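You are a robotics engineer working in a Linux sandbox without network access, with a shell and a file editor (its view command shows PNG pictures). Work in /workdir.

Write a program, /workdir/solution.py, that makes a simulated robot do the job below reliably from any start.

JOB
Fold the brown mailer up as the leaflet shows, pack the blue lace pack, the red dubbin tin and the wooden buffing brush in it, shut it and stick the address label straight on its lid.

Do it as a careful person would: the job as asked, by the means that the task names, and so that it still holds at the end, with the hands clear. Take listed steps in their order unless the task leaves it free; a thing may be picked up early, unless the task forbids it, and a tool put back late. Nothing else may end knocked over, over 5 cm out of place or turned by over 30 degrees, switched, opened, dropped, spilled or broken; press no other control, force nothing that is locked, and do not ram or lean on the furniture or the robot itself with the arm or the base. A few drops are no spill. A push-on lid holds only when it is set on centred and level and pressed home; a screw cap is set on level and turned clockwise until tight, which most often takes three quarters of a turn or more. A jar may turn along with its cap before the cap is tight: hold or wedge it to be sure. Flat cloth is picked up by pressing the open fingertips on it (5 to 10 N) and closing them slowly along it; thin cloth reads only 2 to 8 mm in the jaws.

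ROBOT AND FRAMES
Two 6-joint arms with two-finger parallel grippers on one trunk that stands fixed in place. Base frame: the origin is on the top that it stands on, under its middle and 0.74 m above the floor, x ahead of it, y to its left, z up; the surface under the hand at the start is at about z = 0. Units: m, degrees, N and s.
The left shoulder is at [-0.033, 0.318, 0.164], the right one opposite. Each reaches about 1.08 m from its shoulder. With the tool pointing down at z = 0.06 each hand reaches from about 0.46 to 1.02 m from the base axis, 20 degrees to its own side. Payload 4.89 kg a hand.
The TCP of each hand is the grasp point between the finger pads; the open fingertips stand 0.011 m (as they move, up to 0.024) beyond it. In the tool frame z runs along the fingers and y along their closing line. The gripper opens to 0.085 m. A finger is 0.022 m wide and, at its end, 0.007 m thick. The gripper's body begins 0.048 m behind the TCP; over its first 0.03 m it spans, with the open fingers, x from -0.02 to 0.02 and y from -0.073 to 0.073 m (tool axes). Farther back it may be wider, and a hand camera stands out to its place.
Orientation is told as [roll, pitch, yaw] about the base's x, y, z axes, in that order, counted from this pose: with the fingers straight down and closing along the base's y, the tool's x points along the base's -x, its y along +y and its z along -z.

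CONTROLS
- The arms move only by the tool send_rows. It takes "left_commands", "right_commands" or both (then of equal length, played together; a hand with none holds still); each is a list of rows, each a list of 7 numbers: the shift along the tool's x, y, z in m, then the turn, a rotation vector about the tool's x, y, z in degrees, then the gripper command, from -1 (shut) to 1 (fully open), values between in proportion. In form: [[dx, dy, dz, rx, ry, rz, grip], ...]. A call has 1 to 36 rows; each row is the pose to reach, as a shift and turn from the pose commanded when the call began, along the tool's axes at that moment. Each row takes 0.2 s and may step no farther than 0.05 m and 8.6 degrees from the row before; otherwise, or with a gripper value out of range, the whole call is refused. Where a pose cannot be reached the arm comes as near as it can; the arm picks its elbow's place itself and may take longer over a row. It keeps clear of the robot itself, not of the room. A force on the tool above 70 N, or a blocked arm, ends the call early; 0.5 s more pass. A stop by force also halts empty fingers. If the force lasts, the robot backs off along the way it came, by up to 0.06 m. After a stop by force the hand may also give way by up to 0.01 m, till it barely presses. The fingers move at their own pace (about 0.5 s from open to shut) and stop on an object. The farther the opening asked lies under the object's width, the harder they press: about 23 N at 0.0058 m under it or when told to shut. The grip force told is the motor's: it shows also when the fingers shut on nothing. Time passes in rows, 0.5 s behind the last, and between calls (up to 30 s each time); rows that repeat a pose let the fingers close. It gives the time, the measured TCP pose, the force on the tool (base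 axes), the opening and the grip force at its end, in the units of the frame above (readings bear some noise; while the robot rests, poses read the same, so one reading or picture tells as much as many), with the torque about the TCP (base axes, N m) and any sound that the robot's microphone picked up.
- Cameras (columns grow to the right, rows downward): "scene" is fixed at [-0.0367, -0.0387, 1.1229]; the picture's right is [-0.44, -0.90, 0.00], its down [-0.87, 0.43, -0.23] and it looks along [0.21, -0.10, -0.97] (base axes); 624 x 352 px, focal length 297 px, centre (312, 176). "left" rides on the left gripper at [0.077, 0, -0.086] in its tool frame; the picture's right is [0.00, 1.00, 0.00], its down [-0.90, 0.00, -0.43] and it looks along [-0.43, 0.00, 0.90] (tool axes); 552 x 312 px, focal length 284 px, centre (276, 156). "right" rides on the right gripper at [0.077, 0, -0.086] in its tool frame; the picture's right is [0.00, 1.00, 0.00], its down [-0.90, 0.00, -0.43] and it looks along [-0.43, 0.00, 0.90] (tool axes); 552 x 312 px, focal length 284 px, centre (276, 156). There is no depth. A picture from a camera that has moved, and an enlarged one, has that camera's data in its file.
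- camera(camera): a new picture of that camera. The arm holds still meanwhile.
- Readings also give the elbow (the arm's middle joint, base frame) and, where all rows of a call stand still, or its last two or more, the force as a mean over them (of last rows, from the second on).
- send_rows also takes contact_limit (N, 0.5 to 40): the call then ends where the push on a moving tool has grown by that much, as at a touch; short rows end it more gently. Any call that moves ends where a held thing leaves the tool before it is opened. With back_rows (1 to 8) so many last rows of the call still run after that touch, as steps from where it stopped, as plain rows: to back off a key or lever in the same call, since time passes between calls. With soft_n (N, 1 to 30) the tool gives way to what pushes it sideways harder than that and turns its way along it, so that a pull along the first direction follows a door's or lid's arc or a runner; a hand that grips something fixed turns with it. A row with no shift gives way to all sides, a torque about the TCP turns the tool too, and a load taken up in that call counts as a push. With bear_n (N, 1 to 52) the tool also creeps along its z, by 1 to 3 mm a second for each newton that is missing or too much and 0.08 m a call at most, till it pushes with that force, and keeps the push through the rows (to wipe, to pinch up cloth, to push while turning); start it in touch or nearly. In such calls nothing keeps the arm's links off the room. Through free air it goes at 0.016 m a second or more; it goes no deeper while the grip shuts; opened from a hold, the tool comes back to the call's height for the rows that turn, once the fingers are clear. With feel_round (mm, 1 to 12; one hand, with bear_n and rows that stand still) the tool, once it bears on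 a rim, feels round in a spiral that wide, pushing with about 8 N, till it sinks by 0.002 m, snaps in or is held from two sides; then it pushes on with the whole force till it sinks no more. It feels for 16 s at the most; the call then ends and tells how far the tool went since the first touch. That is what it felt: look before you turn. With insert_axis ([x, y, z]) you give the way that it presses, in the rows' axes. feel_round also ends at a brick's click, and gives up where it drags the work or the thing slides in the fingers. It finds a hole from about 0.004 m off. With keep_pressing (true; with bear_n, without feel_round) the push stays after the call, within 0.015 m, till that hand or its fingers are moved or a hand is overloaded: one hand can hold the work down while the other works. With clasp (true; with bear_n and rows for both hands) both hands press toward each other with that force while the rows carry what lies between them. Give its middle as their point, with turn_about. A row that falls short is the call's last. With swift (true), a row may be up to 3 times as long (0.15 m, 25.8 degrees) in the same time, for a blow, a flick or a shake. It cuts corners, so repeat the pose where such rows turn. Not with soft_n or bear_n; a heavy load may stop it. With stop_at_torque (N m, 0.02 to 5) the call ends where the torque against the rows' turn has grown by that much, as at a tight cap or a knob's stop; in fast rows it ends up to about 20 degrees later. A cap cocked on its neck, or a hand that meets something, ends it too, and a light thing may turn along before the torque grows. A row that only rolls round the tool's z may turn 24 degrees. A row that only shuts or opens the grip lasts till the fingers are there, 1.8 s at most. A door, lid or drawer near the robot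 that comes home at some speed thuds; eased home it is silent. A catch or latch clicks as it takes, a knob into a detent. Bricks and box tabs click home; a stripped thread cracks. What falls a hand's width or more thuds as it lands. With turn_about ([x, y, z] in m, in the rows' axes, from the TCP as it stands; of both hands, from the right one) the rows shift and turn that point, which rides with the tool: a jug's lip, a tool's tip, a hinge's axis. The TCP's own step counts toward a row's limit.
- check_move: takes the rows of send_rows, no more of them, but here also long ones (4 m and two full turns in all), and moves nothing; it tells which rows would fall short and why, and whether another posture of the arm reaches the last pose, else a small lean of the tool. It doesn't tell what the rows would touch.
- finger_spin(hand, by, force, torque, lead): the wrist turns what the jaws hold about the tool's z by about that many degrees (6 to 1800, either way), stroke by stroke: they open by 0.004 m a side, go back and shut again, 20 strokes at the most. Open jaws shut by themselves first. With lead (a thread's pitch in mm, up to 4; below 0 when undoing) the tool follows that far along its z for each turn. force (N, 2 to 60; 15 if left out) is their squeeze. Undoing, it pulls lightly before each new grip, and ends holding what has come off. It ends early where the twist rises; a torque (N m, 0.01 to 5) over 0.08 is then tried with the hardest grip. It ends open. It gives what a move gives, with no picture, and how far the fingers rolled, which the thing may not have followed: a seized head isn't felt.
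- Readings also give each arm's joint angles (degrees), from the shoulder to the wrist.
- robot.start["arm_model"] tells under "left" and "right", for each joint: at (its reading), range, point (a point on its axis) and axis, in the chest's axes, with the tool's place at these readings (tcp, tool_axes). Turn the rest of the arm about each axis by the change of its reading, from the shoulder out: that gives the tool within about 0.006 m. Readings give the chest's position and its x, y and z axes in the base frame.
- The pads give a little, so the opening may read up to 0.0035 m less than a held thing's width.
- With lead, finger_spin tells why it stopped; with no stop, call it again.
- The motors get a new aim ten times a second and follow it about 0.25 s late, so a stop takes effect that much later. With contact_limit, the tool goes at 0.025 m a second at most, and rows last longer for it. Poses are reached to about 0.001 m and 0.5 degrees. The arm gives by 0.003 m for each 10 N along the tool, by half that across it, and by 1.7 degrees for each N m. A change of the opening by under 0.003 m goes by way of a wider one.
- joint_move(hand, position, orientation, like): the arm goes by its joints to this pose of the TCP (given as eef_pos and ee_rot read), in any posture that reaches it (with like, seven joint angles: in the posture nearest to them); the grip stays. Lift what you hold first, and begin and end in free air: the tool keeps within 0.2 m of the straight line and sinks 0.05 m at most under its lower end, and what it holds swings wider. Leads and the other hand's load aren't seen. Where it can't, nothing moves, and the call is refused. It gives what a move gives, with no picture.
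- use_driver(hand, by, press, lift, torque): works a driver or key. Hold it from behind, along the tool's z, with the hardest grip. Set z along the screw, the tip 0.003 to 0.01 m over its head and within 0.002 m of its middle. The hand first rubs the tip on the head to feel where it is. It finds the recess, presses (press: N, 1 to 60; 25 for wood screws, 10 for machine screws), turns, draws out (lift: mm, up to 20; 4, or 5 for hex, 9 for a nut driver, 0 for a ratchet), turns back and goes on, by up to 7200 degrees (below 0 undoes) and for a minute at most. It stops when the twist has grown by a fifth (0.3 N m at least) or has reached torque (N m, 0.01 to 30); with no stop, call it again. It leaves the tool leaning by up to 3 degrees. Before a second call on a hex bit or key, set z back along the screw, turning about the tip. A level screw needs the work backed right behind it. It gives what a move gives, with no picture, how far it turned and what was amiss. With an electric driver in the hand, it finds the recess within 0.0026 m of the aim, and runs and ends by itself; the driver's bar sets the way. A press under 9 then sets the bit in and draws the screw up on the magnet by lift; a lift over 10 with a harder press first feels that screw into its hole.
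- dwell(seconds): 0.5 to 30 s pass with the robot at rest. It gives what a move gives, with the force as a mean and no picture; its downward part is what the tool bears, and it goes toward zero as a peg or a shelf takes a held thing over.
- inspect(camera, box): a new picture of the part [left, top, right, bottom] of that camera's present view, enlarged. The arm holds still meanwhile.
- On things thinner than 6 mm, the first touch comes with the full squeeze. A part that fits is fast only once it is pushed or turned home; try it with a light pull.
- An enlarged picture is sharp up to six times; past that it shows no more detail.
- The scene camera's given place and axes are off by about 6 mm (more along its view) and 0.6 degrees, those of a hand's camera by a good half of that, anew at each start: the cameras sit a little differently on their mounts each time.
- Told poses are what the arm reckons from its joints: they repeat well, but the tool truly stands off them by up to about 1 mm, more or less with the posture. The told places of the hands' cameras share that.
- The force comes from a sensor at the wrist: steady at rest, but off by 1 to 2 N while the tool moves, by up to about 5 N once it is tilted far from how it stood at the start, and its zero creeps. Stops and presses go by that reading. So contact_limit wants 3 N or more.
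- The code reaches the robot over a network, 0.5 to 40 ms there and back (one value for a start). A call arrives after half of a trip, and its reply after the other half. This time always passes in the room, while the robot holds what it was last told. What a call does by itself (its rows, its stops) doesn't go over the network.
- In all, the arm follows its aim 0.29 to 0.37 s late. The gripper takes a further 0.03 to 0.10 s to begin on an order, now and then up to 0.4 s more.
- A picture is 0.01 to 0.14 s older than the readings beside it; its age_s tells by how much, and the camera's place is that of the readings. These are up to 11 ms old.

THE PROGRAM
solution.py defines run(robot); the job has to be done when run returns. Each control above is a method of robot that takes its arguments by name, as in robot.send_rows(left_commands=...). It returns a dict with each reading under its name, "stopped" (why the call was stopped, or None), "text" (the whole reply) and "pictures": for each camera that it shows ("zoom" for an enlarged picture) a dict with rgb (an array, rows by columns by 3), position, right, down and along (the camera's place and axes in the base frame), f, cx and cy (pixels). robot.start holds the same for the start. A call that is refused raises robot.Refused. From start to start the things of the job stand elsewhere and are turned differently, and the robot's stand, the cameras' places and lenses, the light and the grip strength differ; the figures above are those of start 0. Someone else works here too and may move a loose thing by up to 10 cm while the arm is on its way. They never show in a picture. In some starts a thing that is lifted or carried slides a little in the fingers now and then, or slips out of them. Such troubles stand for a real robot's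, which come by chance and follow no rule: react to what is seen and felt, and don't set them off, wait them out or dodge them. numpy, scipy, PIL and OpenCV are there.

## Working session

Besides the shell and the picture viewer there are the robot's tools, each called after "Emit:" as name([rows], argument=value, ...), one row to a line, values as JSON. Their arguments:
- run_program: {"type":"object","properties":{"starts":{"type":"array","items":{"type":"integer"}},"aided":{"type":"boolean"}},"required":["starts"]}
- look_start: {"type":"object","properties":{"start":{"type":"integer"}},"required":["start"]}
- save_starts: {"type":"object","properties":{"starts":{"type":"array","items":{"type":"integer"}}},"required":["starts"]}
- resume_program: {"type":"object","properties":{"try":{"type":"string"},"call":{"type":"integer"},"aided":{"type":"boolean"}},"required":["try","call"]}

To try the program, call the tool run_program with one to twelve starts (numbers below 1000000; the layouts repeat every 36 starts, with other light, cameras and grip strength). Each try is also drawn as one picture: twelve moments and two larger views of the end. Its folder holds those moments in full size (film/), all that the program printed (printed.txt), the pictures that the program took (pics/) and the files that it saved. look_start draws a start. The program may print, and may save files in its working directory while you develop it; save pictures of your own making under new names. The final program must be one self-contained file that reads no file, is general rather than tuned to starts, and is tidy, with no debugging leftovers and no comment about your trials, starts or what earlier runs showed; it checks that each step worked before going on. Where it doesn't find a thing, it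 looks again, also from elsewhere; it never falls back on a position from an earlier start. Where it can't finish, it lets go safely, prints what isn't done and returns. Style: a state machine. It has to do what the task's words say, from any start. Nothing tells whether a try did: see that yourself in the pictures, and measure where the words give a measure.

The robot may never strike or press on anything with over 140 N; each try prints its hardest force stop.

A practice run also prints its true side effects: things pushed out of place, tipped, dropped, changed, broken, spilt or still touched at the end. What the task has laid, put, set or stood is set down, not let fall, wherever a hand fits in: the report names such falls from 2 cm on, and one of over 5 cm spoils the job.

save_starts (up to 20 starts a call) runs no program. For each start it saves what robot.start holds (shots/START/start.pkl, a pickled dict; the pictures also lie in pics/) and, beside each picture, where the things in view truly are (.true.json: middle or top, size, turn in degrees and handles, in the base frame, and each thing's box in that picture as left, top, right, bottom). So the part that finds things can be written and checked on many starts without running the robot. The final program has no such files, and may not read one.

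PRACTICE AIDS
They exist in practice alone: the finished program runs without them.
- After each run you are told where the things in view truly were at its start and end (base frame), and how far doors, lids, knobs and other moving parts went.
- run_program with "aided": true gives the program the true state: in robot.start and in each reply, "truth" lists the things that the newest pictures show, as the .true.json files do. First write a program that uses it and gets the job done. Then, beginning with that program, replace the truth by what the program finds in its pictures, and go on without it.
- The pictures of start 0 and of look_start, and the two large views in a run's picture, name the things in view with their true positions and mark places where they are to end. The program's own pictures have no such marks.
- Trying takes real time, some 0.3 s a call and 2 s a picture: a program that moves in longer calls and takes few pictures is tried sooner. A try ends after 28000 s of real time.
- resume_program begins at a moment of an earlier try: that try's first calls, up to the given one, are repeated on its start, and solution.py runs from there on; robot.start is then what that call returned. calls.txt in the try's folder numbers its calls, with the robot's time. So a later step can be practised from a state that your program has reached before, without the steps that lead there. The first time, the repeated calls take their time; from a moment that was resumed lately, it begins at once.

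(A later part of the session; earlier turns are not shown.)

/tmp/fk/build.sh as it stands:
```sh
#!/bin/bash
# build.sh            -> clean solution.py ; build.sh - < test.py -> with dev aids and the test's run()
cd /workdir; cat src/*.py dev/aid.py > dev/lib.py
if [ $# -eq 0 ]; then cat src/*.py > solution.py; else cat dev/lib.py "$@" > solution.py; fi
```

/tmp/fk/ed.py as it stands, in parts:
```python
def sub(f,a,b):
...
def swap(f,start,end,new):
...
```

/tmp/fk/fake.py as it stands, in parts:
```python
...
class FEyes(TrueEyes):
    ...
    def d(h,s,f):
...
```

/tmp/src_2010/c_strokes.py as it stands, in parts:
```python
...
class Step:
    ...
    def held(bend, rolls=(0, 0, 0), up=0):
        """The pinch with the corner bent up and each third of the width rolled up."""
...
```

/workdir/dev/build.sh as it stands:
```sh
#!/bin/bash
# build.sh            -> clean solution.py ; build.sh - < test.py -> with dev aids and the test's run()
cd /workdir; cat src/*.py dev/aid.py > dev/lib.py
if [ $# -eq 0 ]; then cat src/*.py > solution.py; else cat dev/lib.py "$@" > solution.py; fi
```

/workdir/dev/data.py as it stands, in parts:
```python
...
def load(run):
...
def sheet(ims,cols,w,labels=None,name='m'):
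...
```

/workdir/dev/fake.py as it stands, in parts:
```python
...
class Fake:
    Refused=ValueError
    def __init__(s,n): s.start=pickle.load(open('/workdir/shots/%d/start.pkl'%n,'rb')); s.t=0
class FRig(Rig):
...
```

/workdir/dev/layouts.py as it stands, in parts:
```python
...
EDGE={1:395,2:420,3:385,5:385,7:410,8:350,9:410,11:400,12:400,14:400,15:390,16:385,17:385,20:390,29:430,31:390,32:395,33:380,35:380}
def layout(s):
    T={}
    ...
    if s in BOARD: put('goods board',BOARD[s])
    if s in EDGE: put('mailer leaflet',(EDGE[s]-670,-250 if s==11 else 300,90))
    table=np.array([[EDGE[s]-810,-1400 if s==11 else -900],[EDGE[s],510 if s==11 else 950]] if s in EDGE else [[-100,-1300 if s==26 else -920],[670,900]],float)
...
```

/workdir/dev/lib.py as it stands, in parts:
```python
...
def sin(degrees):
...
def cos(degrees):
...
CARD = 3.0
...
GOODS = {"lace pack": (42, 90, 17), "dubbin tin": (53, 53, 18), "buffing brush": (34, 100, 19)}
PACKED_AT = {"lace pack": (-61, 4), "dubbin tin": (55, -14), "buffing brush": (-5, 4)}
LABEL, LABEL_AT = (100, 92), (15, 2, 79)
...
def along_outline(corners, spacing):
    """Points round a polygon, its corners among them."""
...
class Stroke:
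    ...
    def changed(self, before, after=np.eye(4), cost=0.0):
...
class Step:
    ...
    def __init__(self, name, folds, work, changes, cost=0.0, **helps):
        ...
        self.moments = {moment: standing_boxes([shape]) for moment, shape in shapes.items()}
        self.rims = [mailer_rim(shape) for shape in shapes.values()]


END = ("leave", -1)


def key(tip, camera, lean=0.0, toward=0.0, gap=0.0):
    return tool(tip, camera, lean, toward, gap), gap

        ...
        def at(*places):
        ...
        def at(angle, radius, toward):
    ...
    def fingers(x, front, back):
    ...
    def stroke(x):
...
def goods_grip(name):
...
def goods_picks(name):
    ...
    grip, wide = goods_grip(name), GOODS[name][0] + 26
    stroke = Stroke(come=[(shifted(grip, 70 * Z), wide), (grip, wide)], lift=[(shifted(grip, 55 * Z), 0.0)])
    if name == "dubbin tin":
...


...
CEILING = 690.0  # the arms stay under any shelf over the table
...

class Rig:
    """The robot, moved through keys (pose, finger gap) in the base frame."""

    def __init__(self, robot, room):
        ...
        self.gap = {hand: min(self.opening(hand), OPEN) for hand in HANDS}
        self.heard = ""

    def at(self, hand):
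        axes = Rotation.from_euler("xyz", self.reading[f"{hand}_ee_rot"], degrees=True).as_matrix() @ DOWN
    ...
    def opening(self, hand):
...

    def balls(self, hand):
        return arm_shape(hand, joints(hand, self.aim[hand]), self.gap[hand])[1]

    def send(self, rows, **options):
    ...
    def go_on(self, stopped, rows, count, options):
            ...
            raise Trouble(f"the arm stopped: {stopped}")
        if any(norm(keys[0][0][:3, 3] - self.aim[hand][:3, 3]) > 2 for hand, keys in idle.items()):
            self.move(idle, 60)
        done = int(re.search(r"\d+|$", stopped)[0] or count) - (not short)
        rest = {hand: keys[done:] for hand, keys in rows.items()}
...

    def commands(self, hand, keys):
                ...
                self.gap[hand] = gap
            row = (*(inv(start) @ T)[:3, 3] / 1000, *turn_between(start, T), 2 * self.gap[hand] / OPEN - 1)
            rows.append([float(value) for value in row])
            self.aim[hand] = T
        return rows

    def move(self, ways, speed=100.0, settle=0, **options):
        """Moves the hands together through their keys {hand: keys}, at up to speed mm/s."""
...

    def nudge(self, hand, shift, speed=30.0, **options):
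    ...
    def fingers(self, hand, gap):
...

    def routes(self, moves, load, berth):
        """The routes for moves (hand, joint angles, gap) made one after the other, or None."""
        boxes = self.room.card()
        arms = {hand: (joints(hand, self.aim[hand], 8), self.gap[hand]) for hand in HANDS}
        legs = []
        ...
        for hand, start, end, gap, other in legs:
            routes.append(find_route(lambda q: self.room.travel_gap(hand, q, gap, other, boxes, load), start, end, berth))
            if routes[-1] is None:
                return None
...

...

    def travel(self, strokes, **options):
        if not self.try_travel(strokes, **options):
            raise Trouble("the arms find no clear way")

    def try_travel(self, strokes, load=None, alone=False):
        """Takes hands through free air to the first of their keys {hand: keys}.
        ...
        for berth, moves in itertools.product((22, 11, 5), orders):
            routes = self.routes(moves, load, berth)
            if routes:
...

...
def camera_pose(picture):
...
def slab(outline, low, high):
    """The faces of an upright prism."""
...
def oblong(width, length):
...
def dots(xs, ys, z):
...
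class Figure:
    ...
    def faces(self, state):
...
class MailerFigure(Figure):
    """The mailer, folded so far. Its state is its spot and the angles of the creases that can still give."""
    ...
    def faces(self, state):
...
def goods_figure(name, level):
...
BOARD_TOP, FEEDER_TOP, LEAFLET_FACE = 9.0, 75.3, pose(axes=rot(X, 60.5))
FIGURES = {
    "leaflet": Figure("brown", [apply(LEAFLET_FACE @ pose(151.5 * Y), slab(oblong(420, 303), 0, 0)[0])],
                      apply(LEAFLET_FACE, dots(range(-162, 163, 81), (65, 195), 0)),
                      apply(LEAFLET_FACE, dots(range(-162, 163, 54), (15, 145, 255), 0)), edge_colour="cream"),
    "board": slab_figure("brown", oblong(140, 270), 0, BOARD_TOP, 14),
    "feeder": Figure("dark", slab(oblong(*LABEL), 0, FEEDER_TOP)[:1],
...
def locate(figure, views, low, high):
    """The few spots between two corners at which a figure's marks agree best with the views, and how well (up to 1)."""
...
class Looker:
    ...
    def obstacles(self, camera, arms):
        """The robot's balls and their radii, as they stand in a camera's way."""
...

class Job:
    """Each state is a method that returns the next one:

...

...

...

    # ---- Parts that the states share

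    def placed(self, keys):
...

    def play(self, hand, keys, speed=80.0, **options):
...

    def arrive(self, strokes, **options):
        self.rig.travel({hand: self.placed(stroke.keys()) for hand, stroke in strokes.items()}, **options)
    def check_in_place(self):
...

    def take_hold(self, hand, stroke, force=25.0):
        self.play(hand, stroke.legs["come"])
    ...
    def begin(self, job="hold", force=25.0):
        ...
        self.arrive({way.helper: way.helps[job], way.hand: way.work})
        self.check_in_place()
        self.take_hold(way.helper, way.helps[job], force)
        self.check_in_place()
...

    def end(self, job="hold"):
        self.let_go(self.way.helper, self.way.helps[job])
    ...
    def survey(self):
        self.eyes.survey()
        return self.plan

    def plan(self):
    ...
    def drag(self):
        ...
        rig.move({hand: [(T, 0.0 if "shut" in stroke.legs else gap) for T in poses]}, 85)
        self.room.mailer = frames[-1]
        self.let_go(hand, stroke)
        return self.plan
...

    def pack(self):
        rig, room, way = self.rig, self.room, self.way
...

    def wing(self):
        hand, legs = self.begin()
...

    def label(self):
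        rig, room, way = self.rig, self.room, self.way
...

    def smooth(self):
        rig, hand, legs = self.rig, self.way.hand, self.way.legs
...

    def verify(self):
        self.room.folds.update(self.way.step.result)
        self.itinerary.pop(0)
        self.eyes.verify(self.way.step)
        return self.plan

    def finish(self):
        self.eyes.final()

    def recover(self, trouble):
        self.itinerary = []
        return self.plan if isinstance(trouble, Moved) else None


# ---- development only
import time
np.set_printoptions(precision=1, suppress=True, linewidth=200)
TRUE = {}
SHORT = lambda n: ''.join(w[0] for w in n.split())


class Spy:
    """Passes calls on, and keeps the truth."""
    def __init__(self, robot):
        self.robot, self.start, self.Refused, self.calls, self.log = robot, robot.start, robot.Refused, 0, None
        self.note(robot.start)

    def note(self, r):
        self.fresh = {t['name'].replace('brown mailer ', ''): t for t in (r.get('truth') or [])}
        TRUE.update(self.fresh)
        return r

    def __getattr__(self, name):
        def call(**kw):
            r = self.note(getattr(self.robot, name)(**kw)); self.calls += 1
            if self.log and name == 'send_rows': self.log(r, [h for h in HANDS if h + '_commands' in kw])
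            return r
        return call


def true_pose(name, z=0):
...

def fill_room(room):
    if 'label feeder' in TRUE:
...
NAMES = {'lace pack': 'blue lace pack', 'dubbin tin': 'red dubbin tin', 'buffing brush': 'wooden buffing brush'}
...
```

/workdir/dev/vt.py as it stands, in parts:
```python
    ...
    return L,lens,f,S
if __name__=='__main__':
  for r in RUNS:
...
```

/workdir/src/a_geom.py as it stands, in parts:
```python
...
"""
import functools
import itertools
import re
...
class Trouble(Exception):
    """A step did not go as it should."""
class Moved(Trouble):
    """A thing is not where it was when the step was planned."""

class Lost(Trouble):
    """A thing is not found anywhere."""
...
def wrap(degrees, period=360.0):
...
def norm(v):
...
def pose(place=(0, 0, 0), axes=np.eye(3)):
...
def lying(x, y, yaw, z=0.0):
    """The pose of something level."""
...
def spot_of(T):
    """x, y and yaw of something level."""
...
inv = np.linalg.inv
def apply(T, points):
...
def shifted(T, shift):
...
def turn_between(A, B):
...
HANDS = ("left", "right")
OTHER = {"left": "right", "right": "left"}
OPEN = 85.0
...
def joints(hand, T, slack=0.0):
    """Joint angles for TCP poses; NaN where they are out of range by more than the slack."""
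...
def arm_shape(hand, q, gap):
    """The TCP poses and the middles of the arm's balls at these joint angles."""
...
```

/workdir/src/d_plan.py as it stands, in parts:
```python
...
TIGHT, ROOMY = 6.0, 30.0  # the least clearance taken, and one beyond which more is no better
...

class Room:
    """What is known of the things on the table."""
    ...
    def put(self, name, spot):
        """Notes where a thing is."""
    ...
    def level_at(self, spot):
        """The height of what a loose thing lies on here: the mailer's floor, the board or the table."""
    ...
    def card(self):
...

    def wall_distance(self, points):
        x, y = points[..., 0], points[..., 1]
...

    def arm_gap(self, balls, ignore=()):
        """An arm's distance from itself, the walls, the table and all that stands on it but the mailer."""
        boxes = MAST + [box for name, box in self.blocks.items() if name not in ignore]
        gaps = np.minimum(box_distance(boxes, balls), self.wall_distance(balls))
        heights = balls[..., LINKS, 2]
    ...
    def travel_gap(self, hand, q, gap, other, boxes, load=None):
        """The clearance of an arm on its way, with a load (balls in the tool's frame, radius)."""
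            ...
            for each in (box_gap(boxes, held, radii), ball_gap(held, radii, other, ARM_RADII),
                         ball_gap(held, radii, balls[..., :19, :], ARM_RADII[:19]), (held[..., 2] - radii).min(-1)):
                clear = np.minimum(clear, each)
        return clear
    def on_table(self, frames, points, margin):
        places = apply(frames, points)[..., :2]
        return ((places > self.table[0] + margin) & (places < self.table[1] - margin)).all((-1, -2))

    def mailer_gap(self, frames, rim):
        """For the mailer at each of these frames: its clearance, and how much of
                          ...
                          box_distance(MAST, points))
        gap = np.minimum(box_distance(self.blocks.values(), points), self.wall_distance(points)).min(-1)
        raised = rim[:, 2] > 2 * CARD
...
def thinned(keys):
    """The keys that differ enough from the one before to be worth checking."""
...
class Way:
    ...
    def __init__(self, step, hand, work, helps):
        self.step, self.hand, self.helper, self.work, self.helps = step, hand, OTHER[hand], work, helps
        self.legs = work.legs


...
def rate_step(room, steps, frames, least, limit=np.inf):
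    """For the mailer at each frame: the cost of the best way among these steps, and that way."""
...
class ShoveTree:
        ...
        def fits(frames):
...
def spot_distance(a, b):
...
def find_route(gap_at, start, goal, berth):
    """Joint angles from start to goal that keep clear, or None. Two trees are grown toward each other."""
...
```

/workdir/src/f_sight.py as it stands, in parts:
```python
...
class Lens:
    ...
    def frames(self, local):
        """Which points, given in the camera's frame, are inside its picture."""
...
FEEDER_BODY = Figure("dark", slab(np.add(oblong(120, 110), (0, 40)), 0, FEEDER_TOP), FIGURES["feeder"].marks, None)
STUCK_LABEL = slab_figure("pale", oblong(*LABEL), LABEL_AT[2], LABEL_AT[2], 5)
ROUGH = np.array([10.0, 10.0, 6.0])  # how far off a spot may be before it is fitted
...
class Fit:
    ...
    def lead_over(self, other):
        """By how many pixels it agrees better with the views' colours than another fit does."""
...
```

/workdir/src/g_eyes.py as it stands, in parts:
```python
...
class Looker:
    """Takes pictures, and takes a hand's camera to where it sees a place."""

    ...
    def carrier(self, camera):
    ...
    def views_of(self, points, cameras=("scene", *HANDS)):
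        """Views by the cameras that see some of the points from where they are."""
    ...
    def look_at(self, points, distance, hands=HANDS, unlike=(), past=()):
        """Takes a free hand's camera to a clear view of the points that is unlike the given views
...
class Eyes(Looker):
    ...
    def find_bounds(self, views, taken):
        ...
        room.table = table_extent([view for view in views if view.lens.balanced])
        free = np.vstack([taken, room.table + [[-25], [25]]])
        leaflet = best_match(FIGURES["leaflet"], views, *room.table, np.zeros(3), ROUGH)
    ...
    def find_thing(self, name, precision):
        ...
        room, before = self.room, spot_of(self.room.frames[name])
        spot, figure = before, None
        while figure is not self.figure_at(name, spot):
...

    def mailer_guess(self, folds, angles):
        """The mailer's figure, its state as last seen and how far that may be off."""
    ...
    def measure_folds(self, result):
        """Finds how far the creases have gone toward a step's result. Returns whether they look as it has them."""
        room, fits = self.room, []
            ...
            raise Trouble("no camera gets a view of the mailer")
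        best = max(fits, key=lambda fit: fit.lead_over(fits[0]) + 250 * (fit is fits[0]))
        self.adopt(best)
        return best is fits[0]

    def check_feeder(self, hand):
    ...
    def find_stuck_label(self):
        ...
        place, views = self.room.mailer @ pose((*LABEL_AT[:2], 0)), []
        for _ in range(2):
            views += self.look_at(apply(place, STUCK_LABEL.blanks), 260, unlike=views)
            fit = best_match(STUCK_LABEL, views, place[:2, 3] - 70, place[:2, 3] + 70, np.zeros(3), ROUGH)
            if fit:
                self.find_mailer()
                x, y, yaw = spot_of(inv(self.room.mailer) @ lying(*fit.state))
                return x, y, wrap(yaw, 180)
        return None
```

```bash
cd /workdir/dev && cat > /tmp/e.py <<'E'
from ed import *
f='src/g_eyes.py'
swap(f,'        spot, figure = before, None','    def mailer_guess','''        for _ in range(2):
            level = room.frames[name][2, 3]
            figure = goods_figure(name, level) if name in GOODS else FIGURES[name]
            spot = self.find(name, figure, spot_of(room.frames[name]), ROUGH, precision, room.card()).state
            room.put(name, (*spot[:2], before[2] + wrap(spot[2] - before[2], figure.period)))
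            if room.frames[name][2, 3] == level:
                break
        return spot_distance(spot_of(room.frames[name]), before)

    def sees_packed(self, name):
        """Whether one of the goods lies in the mailer. Its walls may hide a part of it."""
        room, figure, place = self.room, goods_figure(name, CARD), spot_of(self.room.frames[name])
        marks = apply(lying(*place), figure.marks)
        for look in (lambda: self.views_of(marks, HANDS), lambda: self.look_at(marks, 260, past=room.card())):
            views = look() if room.level_at(place) == CARD else []
            for spot, score in locate(figure, views, place[:2] - 25, place[:2] + 25)[:1] if views else []:
                if score > 0.3 and room.level_at(spot) == CARD:
                    return True
        self.find_thing(name, 5)
        return room.frames[name][2, 3] == CARD

''')
f='src/d_plan.py'
sub(f,'''(held[..., 2] - radii).min(-1)):
''','''(held[..., 2] - radii).min(-1),
                         inside(self.table, held).min(-1)):
''')
swap(f,'    def wall_distance','    def arm_gap','')
sub(f,'self.wall_distance(balls)','inside(self.walls, balls)'); sub(f,'self.wall_distance(points)','inside(self.walls, points)')
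sub(f,'''class Room:''','''def inside(bounds, points):
    """How far points are inside the lowest and highest x and y."""
    x, y = points[..., 0], points[..., 1]
    (x0, y0), (x1, y1) = np.float32(bounds)
    return np.minimum(np.minimum(x - x0, x1 - x), np.minimum(y - y0, y1 - y))


class Room:''')
swap(f,'        places = apply(frames, points)[..., :2]','    def mailer_gap','''        return (inside(self.table, apply(frames, points)) > margin).all(-1)

''')
f='src/e_rig.py'
sub(f,'''        self.heard = ""

''','''        self.loads = {}  # hand: (balls in the tool's frame, their radius) for what it carries
        self.heard = ""

''')
sub(f,'''    def balls(self, hand):
        return arm_shape(hand, joints(hand, self.aim[hand]), self.gap[hand])[1]
''','''    def angles(self, hand):
        return joints(hand, self.aim[hand], 12)

    def balls(self, hand):
        return arm_shape(hand, self.angles(hand), self.gap[hand])[1]
''')
sub(f,'joints(hand, self.aim[hand], 8)','self.angles(hand)')
sub(f,'''

class Rig:''','''

def command(start, T, gap):
    return [float(value) for value in (*(inv(start) @ T)[:3, 3] / 1000, *turn_between(start, T), 2 * gap / OPEN - 1)]


def is_slight(shortfall):
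    short = re.search(r"short by ([\\d.]+) m and ([\\d.]+)", shortfall)
    return bool(short) and float(short[1]) < 0.011 and float(short[2]) < 5


class Rig:''')
swap(f,'        short = re.search(r"short by ([\\d.]+) m and ([\\d.]+)", stopped)','        if any(norm(keys[0][0]','''        sprung = "left the tool" in stopped
        if sprung and any(hand in self.loads for hand in rows):
            raise Trouble("what the hand held has slipped out")
        if not sprung and not is_slight(stopped):
            raise (Cramped if "short by" in stopped else Trouble)(f"the arm stopped: {stopped}")
''')
sub(f,'- (not short)','- sprung')
swap(f,'            row = (*(inv(start)','            self.aim[hand] = T','''            rows.append(command(start, T, self.gap[hand]))
''')
sub(f,'''    def move(self, ways''','''    def rehearse(self, hand, keys):
        """Asks the robot whether it would take a hand through these keys."""
        keys = thinned(keys)
        rows = [command(self.aim[hand], *keys[k]) for k in np.linspace(0, len(keys) - 1, min(len(keys), 36), dtype=int)]
        for name, text in self.robot.check_move(**{f"{hand}_commands": rows}).items():
            if "fall short" in name and not is_slight(text):
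                raise Cramped(f"the arm would stop: {text}")

    def move(self, ways''')
sub(f,'def routes(self, moves, load, berth):','def routes(self, moves, berth):')
sub(f,'''            routes.append(find_route(lambda q: self.room.travel_gap(hand, q, gap, other, boxes, load), start, end, berth))
''','''            load = self.loads.get(hand)
            routes.append(find_route(lambda q: self.room.travel_gap(hand, q, gap, other, boxes, load), start, end, berth))
''')
sub(f,'strokes, load=None, alone=False','strokes, alone=False'); sub(f,'self.routes(moves, load, berth)','self.routes(moves, berth)')
sub(f,'''    def travel(self, strokes, **options):
        if not self.try_travel(strokes, **options):
            raise Trouble(''','''    def travel(self, strokes, alone=False):
        if not self.try_travel(strokes, alone):
            raise Cramped(''')
open('/workdir/'+f,'a').write('''
    def back_off(self, hand):
        """Opens a hand that may be touching something, and draws it back and up as far as there is room."""
        def clearance(T, boxes):
            gap = self.room.travel_gap(hand, joints(hand, T, 2), self.gap[hand], self.balls(OTHER[hand]), boxes)
            return np.nan_to_num(gap, nan=-np.inf)

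        self.aim[hand] = self.at(hand)
        if clearance(self.aim[hand], self.room.card()) < 8:
            self.fingers(hand, min(self.opening(hand) + 16, OPEN))
        for _ in range(6):
            here, back = self.aim[hand], -self.aim[hand][:3, 2]
            ways = [shifted(here, shift) for shift in (30 * back + 4 * Z, 20 * back + 20 * Z, 30 * Z)]
            ways = [T for T in ways if clearance(T, []) > min(clearance(here, []), 0) - 2]
            if ways and clearance(here, self.room.card()) < 8:
                self.move({hand: [(ways[0], self.gap[hand])]}, 60)
''')
sub('src/a_geom.py','''class Lost(''','''class Cramped(Trouble):
    """The arms have too little room for what was planned."""


class Lost(''')

f='src/h_job.py'
swap(f,'class Job:','    # ---- Parts that','''TRIES = 6  # setbacks in a row after which the job is given up
SPRING = {"lid": 10, "outer wall": 12, "ear": 40, "wall": 25, "wing": 25}  # by how much a crease may stay open
TASKS = {"left inner wall": "fold up the left side", "right inner wall": "fold up the right side",
         **{name: f"pack the {name}" for name in GOODS},
         "lid": "shut the mailer", "label": "stick the label on", "smoothing": "press the label down"}


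class Job:
    """Each state is a method that returns the next one:

    survey -> plan -> (drag -> plan) -> one of the steps -> verify -> plan ... -> finish

    A Trouble in any of them leads to recover, which frees the hands and goes back to survey,
    verify or plan, or on to finish where it has come too often."""

    def __init__(self, robot):
        self.robot, self.room = robot, Room()
        self.rig = Rig(robot, self.room)
        self.eyes = Eyes(self.rig, self.room)
        self.itinerary, self.way, self.haul = [], None, None
        self.surveyed, self.hauls_made, self.setbacks, self.label_spot = False, 0, 0, None
        self.steps = {"front wall": self.front_wall, "lift lid": self.lift_lid, "back wall": self.back_wall,
                      "side": self.side, "pack": self.pick, "wing": self.wing, "shut": self.shut,
                      "label": self.peel, "smooth": self.smooth}

    def run(self):
        state = self.survey
        while state:
            try:
                state = state()
            except (Trouble, self.robot.Refused) as trouble:
                print(f"{state.__name__}: {trouble}")
                self.setbacks += TRIES if isinstance(trouble, Lost) else 1
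                self.room.tight += 4 * isinstance(trouble, Cramped)
                state = self.recover if self.setbacks < 3 * TRIES else self.finish

''')
swap(f,'    def arrive(self','    def take_hold','''    def arrive(self, strokes, alone=False):
        self.rig.travel({hand: self.placed(stroke.keys()) for hand, stroke in strokes.items()}, alone)

''')
swap(f,'        self.check_in_place()\n        self.take_hold(way.helper','    def end(self','''        self.eyes.check_mailer()
        self.take_hold(way.helper, way.helps[job], force)
        self.eyes.check_mailer(**{"front wall": 90} if "shut" in way.helps[job].legs else {})
        self.rig.rehearse(way.hand, self.placed(way.work.keys(way.step.helps[job][1])))
        way.begun = True
        return way.hand, way.legs

    def deliver(self):
        """Takes what the hand holds to the mailer, also where that has been moved meanwhile."""
        way, room = self.way, self.room
        for _ in range(3):
            self.arrive({way.hand: way.work})
            before = spot_of(room.mailer)
            self.eyes.find_mailer()
            if spot_distance(spot_of(room.mailer), before) < 12:
                return
            refit = rate_step(room, [way.step.only(way.work)], room.mailer[None], 0)[1][0]
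            if refit is None:
                break
            way.helps = refit.helps
        raise Moved("the mailer has moved")

''')
sub(f,'''        self.eyes.survey()
''','''        self.eyes.survey()
        self.surveyed = True
''')
sub(f,'self.check_in_place()','self.eyes.check_mailer()')
sub(f,'''        self.room.mailer = frames[-1]
''','''        self.room.mailer, self.haul = frames[-1], None
''')
swap(f,'    def pack(self):','    def wing(self):','''    def pick(self):
        rig, room, way = self.rig, self.room, self.way
        hand, (name,) = way.hand, way.step.result
        fetch, (width, length, height) = way.work.fetch.changed(inv(room.frames[name])), GOODS[name]
        for _ in range(2):
            rig.travel({hand: fetch.changed(room.frames[name]).keys() + self.placed(way.work.keys())})
            if self.eyes.find_thing(name, 2.5) > 20:
                raise Moved(f"the {name} has moved")
        way.taken = fetch.changed(room.frames[name]).legs
        rig.move({hand: way.taken["come"]}, 80)
        way.begun = True
        rig.fingers(hand, 0)
        if not 12 < rig.opening(hand) < width + 8:
            raise Trouble(f"the fingers did not shut on the {name}")
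        middles = [(0, y, height / 2) for y in np.linspace(-1, 1, 3) * (length - width) / 2]
        rig.loads[hand] = apply(inv(goods_grip(name)), middles), 28
        del room.blocks[name]
        rig.move({hand: way.taken["leave"]}, 80)
        return self.stow

    def stow(self):
        rig, way = self.rig, self.way
        hand, legs, (name,) = way.hand, way.legs, way.step.result
        self.deliver()
        if rig.opening(hand) < 12:
            raise Trouble(f"the {name} has slipped out")
        self.play(hand, legs["come"], 70)
        self.play(hand, legs["down"], 25, contact_limit=8)
        del rig.loads[hand]
        self.room.frames[name] = self.room.mailer @ pose((*PACKED_AT[name], CARD))
        rig.fingers(hand, legs["leave"][0][1])
        self.play(hand, legs["leave"][1:], 80)
        return self.verify

''')
swap(f,'    def label(self):','    def smooth(self):','''    def peel(self):
        rig, room, way = self.rig, self.room, self.way
        hand, fetch = way.hand, way.work.fetch.changed(inv(room.frames["label"]))
        self.eyes.look_at(apply(room.frames["feeder"], FIGURES["feeder"].marks), 220, [hand])
        if self.eyes.find_thing("feeder", 1.8) > 12:
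            raise Moved("the feeder has moved")
        peel = fetch.changed(room.frames["label"])
        rig.travel({hand: peel.keys() + self.placed(way.work.keys())})
        self.eyes.check_feeder(hand)
        rig.rehearse(hand, peel.keys())
        rig.move({hand: peel.legs["come"]}, 60)
        rig.fingers(hand, 0)
        rig.move({hand: peel.legs["peel"]}, 30)
        rig.move({hand: peel.legs["leave"]}, 80)
        way.begun, way.taken = True, peel.legs
        rig.loads[hand] = apply(inv(fetch.legs["come"][-1][0]), dots((-25, 25), (-22, 22), -10)), 38
        return self.stick

    def stick(self):
        way = self.way
        self.deliver()
        del self.rig.loads[way.hand]
        self.play(way.hand, way.legs["come"] + way.legs["lay"], 45, settle=2)
        if self.rig.try_travel({way.helper: self.placed(way.helps["hold"].keys())}, alone=True):
            self.take_hold(way.helper, way.helps["hold"], 15)
        self.play(way.hand, way.legs["free"], 15)
        self.play(way.hand, way.legs["leave"], 25)
        self.rig.back_off(way.helper, 0)
        return self.verify

''')
swap(f,'    def verify(self):','','''    def verify(self):
        room, step, self.way = self.room, self.way.step, None
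        if step.name == "pack":
            worked = self.eyes.sees_packed(*step.result)
        elif step.name in ("label", "smooth"):
            self.label_spot = self.eyes.find_stuck_label()
            worked = self.label_spot is not None
        else:
            self.eyes.measure_folds(step.result)
            worked = all(room.angles[name] > angle - spring for name, angle in step.result.items()
                         for kind, spring in SPRING.items() if name.endswith(kind))
        if not worked:
            raise Trouble(f"the step '{step.name}' did not work")
        room.folds.update(step.result)
        for name in step.result:
            room.blocks.pop(name, None)
        self.itinerary, self.setbacks, room.tight = self.itinerary[1:], 0, TIGHT
        return self.plan

    def recover(self):
        way, self.itinerary, self.hauls_made = self.way, [], 0
        if self.rig.loads:
            self.put_back(way)
        for hand in (way.hand, way.helper) if way else HANDS:
            self.rig.back_off(hand, 16)
        if self.setbacks >= TRIES:
            return self.finish
        return self.verify if way and way.begun else self.plan if self.surveyed else self.survey

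    def put_back(self, way):
        """What the hand still holds is set down where it was taken, or else straight below."""
        rig, hand, (name,) = self.rig, way.hand, way.step.result
        holds = name == "label" or rig.opening(hand) > 12
        if holds:
            rig.try_travel({hand: way.taken["leave"]})
        del rig.loads[hand]
        if name in GOODS:
            self.room.put(name, spot_of(rig.aim[hand] @ inv(goods_grip(name))))
        if holds:
            rig.nudge(hand, (way.taken["come"][-1][0][2, 3] - rig.aim[hand][2, 3]) * Z, contact_limit=6)

    def finish(self):
        undone = [task for flag, task in TASKS.items() if flag not in self.room.folds]
        if self.label_spot and abs(self.label_spot[2]) > 5:
            undone.append(f"set the label straight (it is {abs(self.label_spot[2]):.0f} degrees off)")
        print("Not done: " + "; ".join(undone) if undone else "The parcel is packed, shut and labelled.")


def run(robot):
    Job(robot).run()
''')
f='src/e_rig.py'
sub(f,'def back_off(self, hand):','def back_off(self, hand, wider):'); sub(f,'self.opening(hand) + 16','self.opening(hand) + wider')
f='src/d_plan.py'
sub(f,'''        self.legs = work.legs
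''','''        self.legs, self.begun, self.taken = work.legs, False, None  # taken: the legs by which the hand got its load
''')
f='src/c_strokes.py'
sub(f,'lift=[(shifted(grip, 55 * Z), 0.0)]','leave=[(shifted(grip, 55 * Z), 0.0)]')
sub(f,'''for shape in shapes.values()]

''','''for shape in shapes.values()]

    def only(self, work):
        step = copy.copy(self)
        step.work = [work]
        return step

''')
sub('src/a_geom.py','import functools\n','import copy\nimport functools\n')
sub('src/g_eyes.py','''        best = max(fits, key=lambda fit: fit.lead_over(fits[0]) + 250 * (fit is fits[0]))
        self.adopt(best)
        return best is fits[0]
''','''        self.adopt(max(fits, key=lambda fit: fit.lead_over(fits[0]) + 250 * (fit is fits[0])))
''')
sub('src/g_eyes.py'," Returns whether they look as it has them.","")
E
PYTHONPATH=. python /tmp/e.py; cat /tmp/survey.txt | cut -c1-420 | tail -n +12; pkill -f fake.py
```

```text
22: l_85,-255,-112 l@59,-260,-102 r@56,-222,-72 l_39,-168,-68 FRr364 r>299,-168,88 LIr185 r_339,-128,88 BAr50 l>399,332,-92 SIl245 r>359,212,76 SIl645 r>379,292,-92 SIr245 r>379,292,-68 PAr0 PAr0 PAr0 r>319,72,-92 WIl0 WIr0 SHl40 l@318,52,-92 LAl110 SMl0 sim 612 cpu 157
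24: r@280,-354,86 l_298,-229,89 FRr185 r>338,-169,89 LIr152 BAr201 FAIL there is no room for the hands plan/plan_step sim 124 cpu 81
25: l_124,-242,-26 l_121,-362,-29 r@71,-269,21 l@60,-191,51 l_102,-140,54 FRl137 r>282,-180,90 LIr296 r_322,-120,90 BAr87 FAIL there is no room for the hands plan/plan_step sim 173 cpu 79
26: FAIL there is no room for the hands plan/plan_step sim 0 cpu 8
```

```bash
cd /workdir/dev && ./build.sh && cat > /tmp/s.py <<'E'
import sys,pickle; sys.path.insert(0,'/workdir/dev')
from lib import *
class R:
    def __init__(s,n): s.start=pickle.load(open('/workdir/shots/%d/start.pkl'%n,'rb'))
for n in range(36):
    out='%d'%n
    for k in range(n,77,36):
        if k==37: continue
        room=Room(); rig=Rig(R(k),room); e=Eyes(rig,room); V=list(e.newest.values())
        balls,radii=e.obstacles('scene'); low=balls[:,2]<CEILING; taken=np.vstack([balls[low,:2]+s*(radii[low,None]+12) for s in (1,-1)])
        e.find_bounds(V,taken); lf=best_match(FIGURES['leaflet'],V,*room.table,np.zeros(3),ROUGH)
        f=lambda a:str(np.round(a).astype(int).ravel().tolist()).replace(' ','')
        if k==n: out+=' arms'+f([taken.min(0),taken.max(0)])
        out+=' | '+''.join(c[0] for c,l in e.lenses.items() if l.balanced)+f(room.table)+(' L'+f(lf.state) if lf else '')
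    print(out)
E
python /tmp/s.py
```

```text
0 arms[-132,-874,464,498] | srl[-90,-925,710,990] L[494,-179,272] | srl[-80,-925,720,990] L[489,-177,272] | s[-90,-930,720,825] L[485,-179,272]
1 arms[-132,-498,552,879] | s[-415,-490,390,1000] L[-185,260,90] | srl[-430,-490,395,1005] L[-199,266,90]
2 arms[-132,-498,464,864] | sr[-380,-665,410,970] | sr[-395,-490,390,1030] L[-177,245,80] | s[-415,-490,385,690] L[-165,238,79]
3 arms[-132,-498,553,885] | s[-410,-490,380,1070] L[-171,347,81] | s[-375,-850,420,1055] | sr[-425,-490,390,1120] L[-172,357,79]
4 arms[-132,-988,545,498] | s[-155,-975,645,610] L[421,-232,276] | sl[-150,-990,645,545] L[420,-237,276] | s[-135,-970,670,525]
5 arms[-132,-498,549,975] | s[-425,-490,380,1140] L[-157,417,85] | s[-430,-490,385,1140] L[-176,404,85]
6 arms[-132,-872,552,498] | sr[-85,-1030,735,490] L[489,-272,266] | s[-90,-1035,715,490] L[482,-263,266]
7 arms[-132,-498,463,850] | sr[-395,-680,410,990] L[-135,279,95] | s[-360,-490,395,830]
8 arms[-132,-498,551,848] | sl[-440,-490,350,900] L[-191,208,78] | sl[-455,-490,345,950] L[-196,235,78]
9 arms[-132,-498,553,980] | s[-130,-490,405,1000] L[-133,317,89] | sr[-430,-490,390,990] L[-215,433,90]
10 arms[-152,-595,474,498] | sl[-95,-845,710,1060] L[454,-164,264] | sr[-20,-930,605,490] L[453,-165,264]
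11 arms[-132,-683,572,498] | s[-420,-835,390,490] L[-177,-212,92] | s[-400,-865,395,490] L[-177,-215,92]
12 arms[-132,-498,552,886] | s[-410,-490,385,1110] L[-162,366,86] | sr[-390,-505,395,1075]
13 arms[-132,-883,547,498] | s[-95,-1010,675,490] L[489,-298,272] | s[-20,-755,710,490] L[488,-296,272]
14 arms[-132,-498,552,876] | s[-415,-490,390,1030] L[-195,300,93] | s[-420,-490,385,945] L[-207,290,93]
15 arms[-132,-498,547,890] | s[-440,-490,390,1075] L[-178,360,103] | s[-125,-490,395,1085]
16 arms[-132,-498,547,872] | s[-430,-560,380,925] L[-161,248,84] | sr[-415,-490,390,1000]
17 arms[-132,-498,552,988] | s[-420,-605,385,1065] L[-156,325,96] | s[-425,-490,380,1080] L[-160,322,97]
18 arms[-132,-713,588,498] | s[-140,-945,665,1030] L[435,-217,268] | sl[-145,-975,660,500] L[437,-220,269]
19 arms[-132,-880,544,498] | sr[-125,-975,680,490] L[414,-262,274] | srl[-130,-980,685,800] L[413,-270,273]
20 arms[-132,-498,552,876] | s[-425,-490,385,1000] L[-195,259,95] | sr[-410,-490,390,1000] L[-188,257,95]
21 arms[-132,-882,635,498] | sr[-90,-925,715,705] L[482,-150,266] | sr[-90,-925,730,1025] L[487,-156,267]
22 arms[-132,-880,545,498] | sr[-135,-950,665,490] L[449,-193,268] | sl[-145,-985,670,575] L[450,-195,268]
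23 arms[-132,-886,551,498] | sr[-95,-930,710,905] L[449,-183,277] | srl[-75,-925,730,725] L[455,-180,277]
24 arms[-132,-711,630,498] | s[-95,-1015,705,960] L[484,-272,273] | s[-80,-1035,515,490]
25 arms[-132,-987,545,498] | s[-140,-975,675,630] L[413,-258,269] | sr[-140,-960,650,490] L[413,-261,270]
26 arms[-132,-979,548,498] | s[-100,-1155,725,710] L[479,-534,262] | sl[-120,-1140,715,530]
27 arms[-132,-987,463,498] | sl[-95,-1010,720,755] L[498,-288,265] | s[-20,-970,635,490] L[500,-287,265]
28 arms[-132,-870,639,498] | sr[-90,-920,715,490] L[463,-171,271] | srl[-85,-915,720,545] L[465,-168,271]
29 arms[-132,-498,464,861] | sr[-390,-585,410,960] | s[-385,-870,405,1075]
30 arms[-132,-498,637,498] | s[-155,-655,650,1085] L[412,-99,255] | sr[-130,-885,685,1110] L[418,-97,255]
31 arms[-132,-498,551,851] | s[-290,-490,410,860] | s[-150,-490,405,1055] L[-149,290,83]
32 arms[-132,-498,551,869] | sl[-475,-490,335,955] L[-227,207,87] | sl[-450,-575,335,970] L[-219,215,88]
33 arms[-132,-498,553,879] | s[-425,-490,380,1010] L[-205,278,91] | sl[-430,-490,385,1010] L[-209,269,90]
34 arms[-132,-857,635,498] | s[-85,-900,720,1105] L[491,-181,277] | s[-70,-915,680,550] L[493,-184,277]
35 arms[-132,-498,545,884] | sl[-450,-490,380,910] L[-219,188,91] | sl[-390,-490,390,905] L[-171,186,92]
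```

```bash
cd /workdir/dev && cat > /tmp/e.py <<'E'
from ed import *
sub('src/g_eyes.py','room.table + [[-25], [25]]])','room.table + (0 if room.headroom else [[-25], [25]])])')
swap('dev/layouts.py',"    if s in EDGE: put(","",'''    if s in LEAF: x,y,a=LEAF[s]; put('mailer leaflet',(x-96*np.sin(np.radians(a)),y+96*np.cos(np.radians(a)),a))
    x0=(-470 if s in(8,32,35) else -420) if s in EDGE else (-140 if s in (4,18,19,22,25,30) else -90)
    y0=END[s]-2000*(s in EDGE)
    table=np.array([[x0,y0],[x0+810,y0+2000]],float)
    walls=table+[[-25,-25],[25,25]]; walls[int(s in EDGE),0]=1000 if s in EDGE else -1000
    return T,(table,walls)
LEAF={1:(-191,271,91),2:(-164,235,80),3:(-171,350,80),5:(-157,394,84),7:(-155,279,95),8:(-196,220,78),9:(-167,344,90),11:(-177,-213,92),12:(-162,366,86),14:(-198,295,93),15:(-178,360,103),16:(-161,248,84),17:(-158,323,96),20:(-193,264,96),29:(-185,365,94),31:(-160,290,83),32:(-222,210,87),33:(-203,273,91),35:(-219,188,91)}
END=dict(enumerate([-925,1020,1020,1120,-975,1120,-1025,1020,970,1070,-925,520,1120,-1025,1020,1120,1020,1070,-975,-975,1020,-925,-975,-925,-1025,-975,-1275,-1025,-925,1120,-875,1070,970,1020,-925,970]))
''')
E
PYTHONPATH=. python /tmp/e.py; cat > fake.py <<'E'
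"""Kinematic stand-in.  fake.py [-v] layouts : -v renders pictures and uses the real Eyes."""
import sys,pickle,time,traceback
import lib
from lib import *
from layouts import layout
def world_of(n):
    T,(table,walls)=layout(n); TRUE.clear(); TRUE.update(T); w=Room(); w.table,w.walls=table,walls; fill_room(w); return w
class Fake:
    Refused=ValueError
    def __init__(s,n): s.start=pickle.load(open('/workdir/shots/%d/start.pkl'%n,'rb')); s.t=0; s.w=world_of(n); s.pics=0; s.mount=None
    def check_move(s,**k): return {}
    def draw(s,p,T):
        s.pics+=1; w=s.w; im=np.zeros(p['rgb'].shape,np.uint8); im[:]=(150,145,125); I=inv(T)
        def poly(P,c):
            L=apply(I,along_outline(np.array(P,float),8)); L=L[L[:,2]>12]
            if len(L)>2: cv2.fillPoly(im,[np.int32(16*(p['f']*L[:,:2]/L[:,2:]+(p['cx']-.5,p['cy']-.5)))],c,shift=4)
        (x0,y0),(x1,y1)=w.table; poly([(x0,y0,0),(x1,y0,0),(x1,y1,0),(x0,y1,0)],(190,190,190))
        S=lambda n:spot_of(w.frames[n]); A=[]
        for f in FIGURES['board'].faces(S('board')): poly(f,(180,155,112))
        lf=w.frames['leaflet']@LEAFLET_FACE
        A.append([(FIGURES['leaflet'].faces(S('leaflet'))[0],(215,213,202))]+[(apply(lf@pose((x,y,0)),slab(oblong(55,50),0,0)[0]),(170,140,105)) for x in range(-162,163,81) for y in (65,195)])
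        A.append([(f,(80,83,88)) for f in FEEDER_BODY.faces(S('feeder'))]+[(FIGURES['feeder'].faces(S('feeder'))[0],(235,236,238))]*('label' not in w.folds))
        M=[(f,(182,157,120)) for f in (lambda g:g.faces([*spot_of(w.mailer),*[w.folds.get(k,0) for k in g.loose]]))(MailerFigure(w.folds,w.folds))]
        for n,c in zip(GOODS,((40,70,140),(140,50,48),(180,135,88))):
            F=[(f,c) for f in goods_figure(n,w.frames[n][2,3]).faces(S(n))]
            if n not in w.folds: A.append(F)
            elif 'lid' not in w.folds: M+=F
        if 'label' in w.folds: M.append((STUCK_LABEL.faces(spot_of(w.mailer@pose(LABEL_AT)))[0],(235,236,238)))
        for k,G in sorted(enumerate([M]+A),key=lambda a:-1e9 if a[0]==0 and not w.folds else -norm(a[1][0][0].mean(0)-T[:3,3])):
            for f,c in G: poly(f,c)
        return dict(p,rgb=im,position=T[:3,3]/1000,right=T[:3,0],down=T[:3,1],along=T[:3,2])
    def camera(s,camera): return dict(pictures={camera:s.draw(s.start['pictures'][camera],s.eyes.carrier(camera)@s.eyes.mounts[camera])})
class FRig(Rig):
    def at(s,h): return s.aim[h] if hasattr(s,'aim') else Rig.at(s,h)
    def send(s,rows,**o):
        s.robot.t+=0.5+0.2*max(map(len,rows.values())); s.reading=dict(s.reading)
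        for h,k in rows.items():
            if k: s.aim[h],s.gap[h]=k[-1]
    def opening(s,h): return max(s.gap[h],34) if hasattr(s,'gap') else 85
    def travel(s,*a,**k): s.last=a; Rig.travel(s,*a,**k)
    def dwell(s,t): s.robot.t+=t
    heard=property(lambda s:'click',lambda s,v:0)
    def press(s,h,on,f): s.move({h:[on]})
class FEyes:
    def __init__(s,rig,room): s.room,s.w=room,rig.robot.w
    def survey(s): s.room.table,s.room.walls=s.w.table,s.w.walls; fill_room(s.room)
    find_mailer=check_mailer=find_thing=look_at=check_feeder=lambda *a,**k:0
    sees_packed=lambda *a:True
    find_stuck_label=lambda s:(0,0,0)
    def measure_folds(s,r): s.room.angles.update(r)
VISION='-v' in sys.argv
lib.Rig=FRig
if not VISION: lib.Eyes=FEyes
def one(n):
    R=Fake(n); w=R.w
    if VISION: R.start['pictures']={c:R.draw(p,camera_pose(p)) for c,p in R.start['pictures'].items()}
    j=Job(R); R.eyes=j.eyes; out='%d:'%n; t0=time.process_time(); state=j.survey
    while state and state!=j.finish:
        name=state.__name__; haul=j.haul
        if name=='drag': out+=' %s%s%s'%(j.haul[0][0],'@' if 'push' in j.haul[1].legs else '_' if 'on' in j.haul[1].legs else '>',str(spot_of(j.haul[2][-1]).round().astype(int).tolist()).replace(' ','')[1:-1])
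        if state in j.steps.values(): out+=' %s%s%.0f'%(name[:2].upper(),j.way.hand[0],rate_step(j.room,[j.way.step],j.room.mailer[None],0)[0][0])
        if name=='verify':
            w.folds.update(j.way.step.result)
            for g in set(GOODS)&set(j.way.step.result): w.frames[g]=w.mailer@pose((*PACKED_AT[g],CARD))
        if j.itinerary and j.itinerary[0][0] is None: out+='?'
        try: state=state()
        except Exception as e:
            out+=' FAIL %s %s'%(e,'/'.join('%s'%f.name for f in traceback.extract_tb(e.__traceback__)[1:6]))
            if not isinstance(e,Trouble): out+=traceback.format_exc()[-600:]
            pickle.dump((j.room,j.rig.aim,j.rig.gap,getattr(j.rig,'last',None),j.rig.loads),open('/tmp/fail%d.pkl'%n,'wb')); break
        if name=='drag': w.mailer=haul[2][-1]
        if name=='survey' and VISION: out+=' survey t%.0f p%d c%.0f %s %s'%(R.t,R.pics,time.process_time()-t0,(j.room.table-w.table).ravel(),[k for k in j.room.blocks if 'clut' in k])
    return out+' sim %.0f cpu %.0f'%(R.t,time.process_time()-t0)+(' pics %d'%R.pics)*VISION
if __name__=='__main__':
    from multiprocessing import Pool
    for o in Pool(2).imap(one,[int(a) for a in sys.argv[1:] if a[0]!='-'] or range(36)): print(o,flush=True)
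E
cat > /tmp/e.py <<'E'
from ed import *
swap('dev/aid.py','def fill_room','NAMES =','''def true_spot(n):
    if n == 'mailer': return spot_of(true_pose('brown mailer'))
    if n == 'leaflet': return spot_of(true_pose('mailer leaflet') @ pose((0, -96, 0)))
    if n == 'feeder': return spot_of(true_pose('label feeder') @ pose((0, -36.3, 0)))
    if n == 'board': return spot_of(true_pose('goods board'))
    if NAMES[n] in TRUE: return spot_of(true_pose(NAMES[n]) @ lying(0, 0, 90))
    return spot_of(true_pose('goods board') @ lying(0, 90 * (list(NAMES).index(n) - 1), 90))


def fill_room(room):
    for n in FIGURES: room.put(n, true_spot(n))


''')
E
PYTHONPATH=. python /tmp/e.py; ./build.sh; export OMP_NUM_THREADS=1; time timeout 500 python fake.py -v 9 11
```

```text
9: survey t60 p17 c6 [  5.   5.  -5. -20.] [] r_188,221,2 r_313,234,4 FRr36 r>272,113,-56 LIr24 BAl90 SIr245 l>273,154,-128 SIl245 PIl52 FAIL the lace pack has moved pick sim 318 cpu 48 pics 73
11: survey t53 p19 c8 [ 10. 210.  -5. -10.] [] l@162,-204,124 l_195,-182,128 FRl363 r>276,-142,-125 LIr24 BAr190 r>295,-101,-137 SIl245 r>295,-101,-53 SIr245 PIr230 FAIL the arms find no clear way pick/travel/travel sim 294 cpu 43 pics 82
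real	0m49.019s
user	1m31.290s
sys	0m0.482s
```

```bash
cd /workdir/dev && cat why_route.py; cat > /tmp/s.py <<'E'
import sys,pickle; sys.path.insert(0,'/workdir/dev')
from fake import *
room,aim,gap,last,loads=pickle.load(open('/tmp/fail9.pkl','rb')); w=world_of(9)
for n in room.frames: print(n,spot_of(room.frames[n]),room.frames[n][2,3],spot_of(w.frames[n]))
print(aim['left'][:3,3])
E
python /tmp/s.py
```

```text
import sys,pickle
from lib import *
def parts(room,hand,q,gap,other,boxes):
    T,b=arm_shape(hand,q,gap); m,r=b[MOVING],ARM_RADII[MOVING]
    return dict(own=own_gap(b),arms=arms_gap(b,other),mast=box_gap(MAST,m,r),mail=box_gap(boxes,m,r),table=(m[:,2]-r).min(),**{n:box_gap([x],m,r) for n,x in room.blocks.items()})
for n in sys.argv[1:]*(__name__=="__main__"):
  room,aim,gap,last=pickle.load(open('/tmp/fail%s.pkl'%n,'rb'))
  for hand,keys in last[0].items():
    goal,g=keys[0]
    o=OTHER[hand]; other=arm_shape(o,joints(o,aim[o]),gap[o])[1]; boxes=mailer_boxes(room.mailer,[room.folds])
    print(n,hand,'other',joints(o,aim[o]).round(),aim[o][:3,3].round())
    for T in (aim[hand],goal):
        q=joints(hand,T); print('  ',q.round(),T[:3,3].round(),{k:int(v) for k,v in parts(room,hand,q,max(g,gap[hand]),other,boxes).items() if v<40})
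leaflet [-176.8  369.3   82.1] 0.0 [-167.  344.   90.]
board [220.2 736.6 123. ] 0.0 [220. 736. -57.]
feeder [168.1 -43.6  96.1] 0.0 [166.1 -42.2  96. ]
label [168.1 -43.6  96.1] 75.3 [166.1 -42.2  96. ]
lace pack [144.3 687.   28.9] 9.0 [144. 687.  29.]
dubbin tin [222.6 736.1   1.9] 9.0 [223. 731.  25.]
buffing brush [295.7 785.2  36. ] 9.0 [296. 784.  36.]
[168.  646.  138.9]
```

```bash
cd /workdir/dev && cat > /tmp/s.py <<'E'
import sys,pickle; sys.path.insert(0,'/workdir/dev'); sys.argv.append('-v')
from fake import *
from data import sheet
R=Fake(9); w=R.w; R.start['pictures']={c:R.draw(p,camera_pose(p)) for c,p in R.start['pictures'].items()}
j=Job(R); R.eyes=j.eyes; ims=[]
cam=R.camera
def c(camera):
    r=cam(camera); ims.append(cv2.resize(r['pictures'][camera]['rgb'],(552,312))); return r
R.camera=c
put=j.room.put
def p(n,s): print(n,np.array(s[:3]),end=' '); put(n,s)
j.room.put=p
j.survey(); sheet(ims,5,300)
E
python /tmp/s.py
```

```text
mailer [119.2 267.3 357.9] leaflet [-190.5  371.2   89.9] board [221.6 733.3 123.1] feeder [170.3 -44.6  95.8] label [170.3 -44.6  95.8] lace pack [165.  651.   25.4] dubbin tin [222.6 736.1   1.9] buffing brush [296.1 783.6  35.9] mailer [117.9 268.4  -2. ] mailer [118.  268.8  -2.1] leaflet [-176.8  369.3   82.1] board [220.2 736.6 123. ] feeder [168.1 -43.6  96.1] label [168.1 -43.6  96.1] lace pack [165.  651.   25.4] dubbin tin [222.6 736.1   1.9] buffing brush [295.7 785.2  36. ] 
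```

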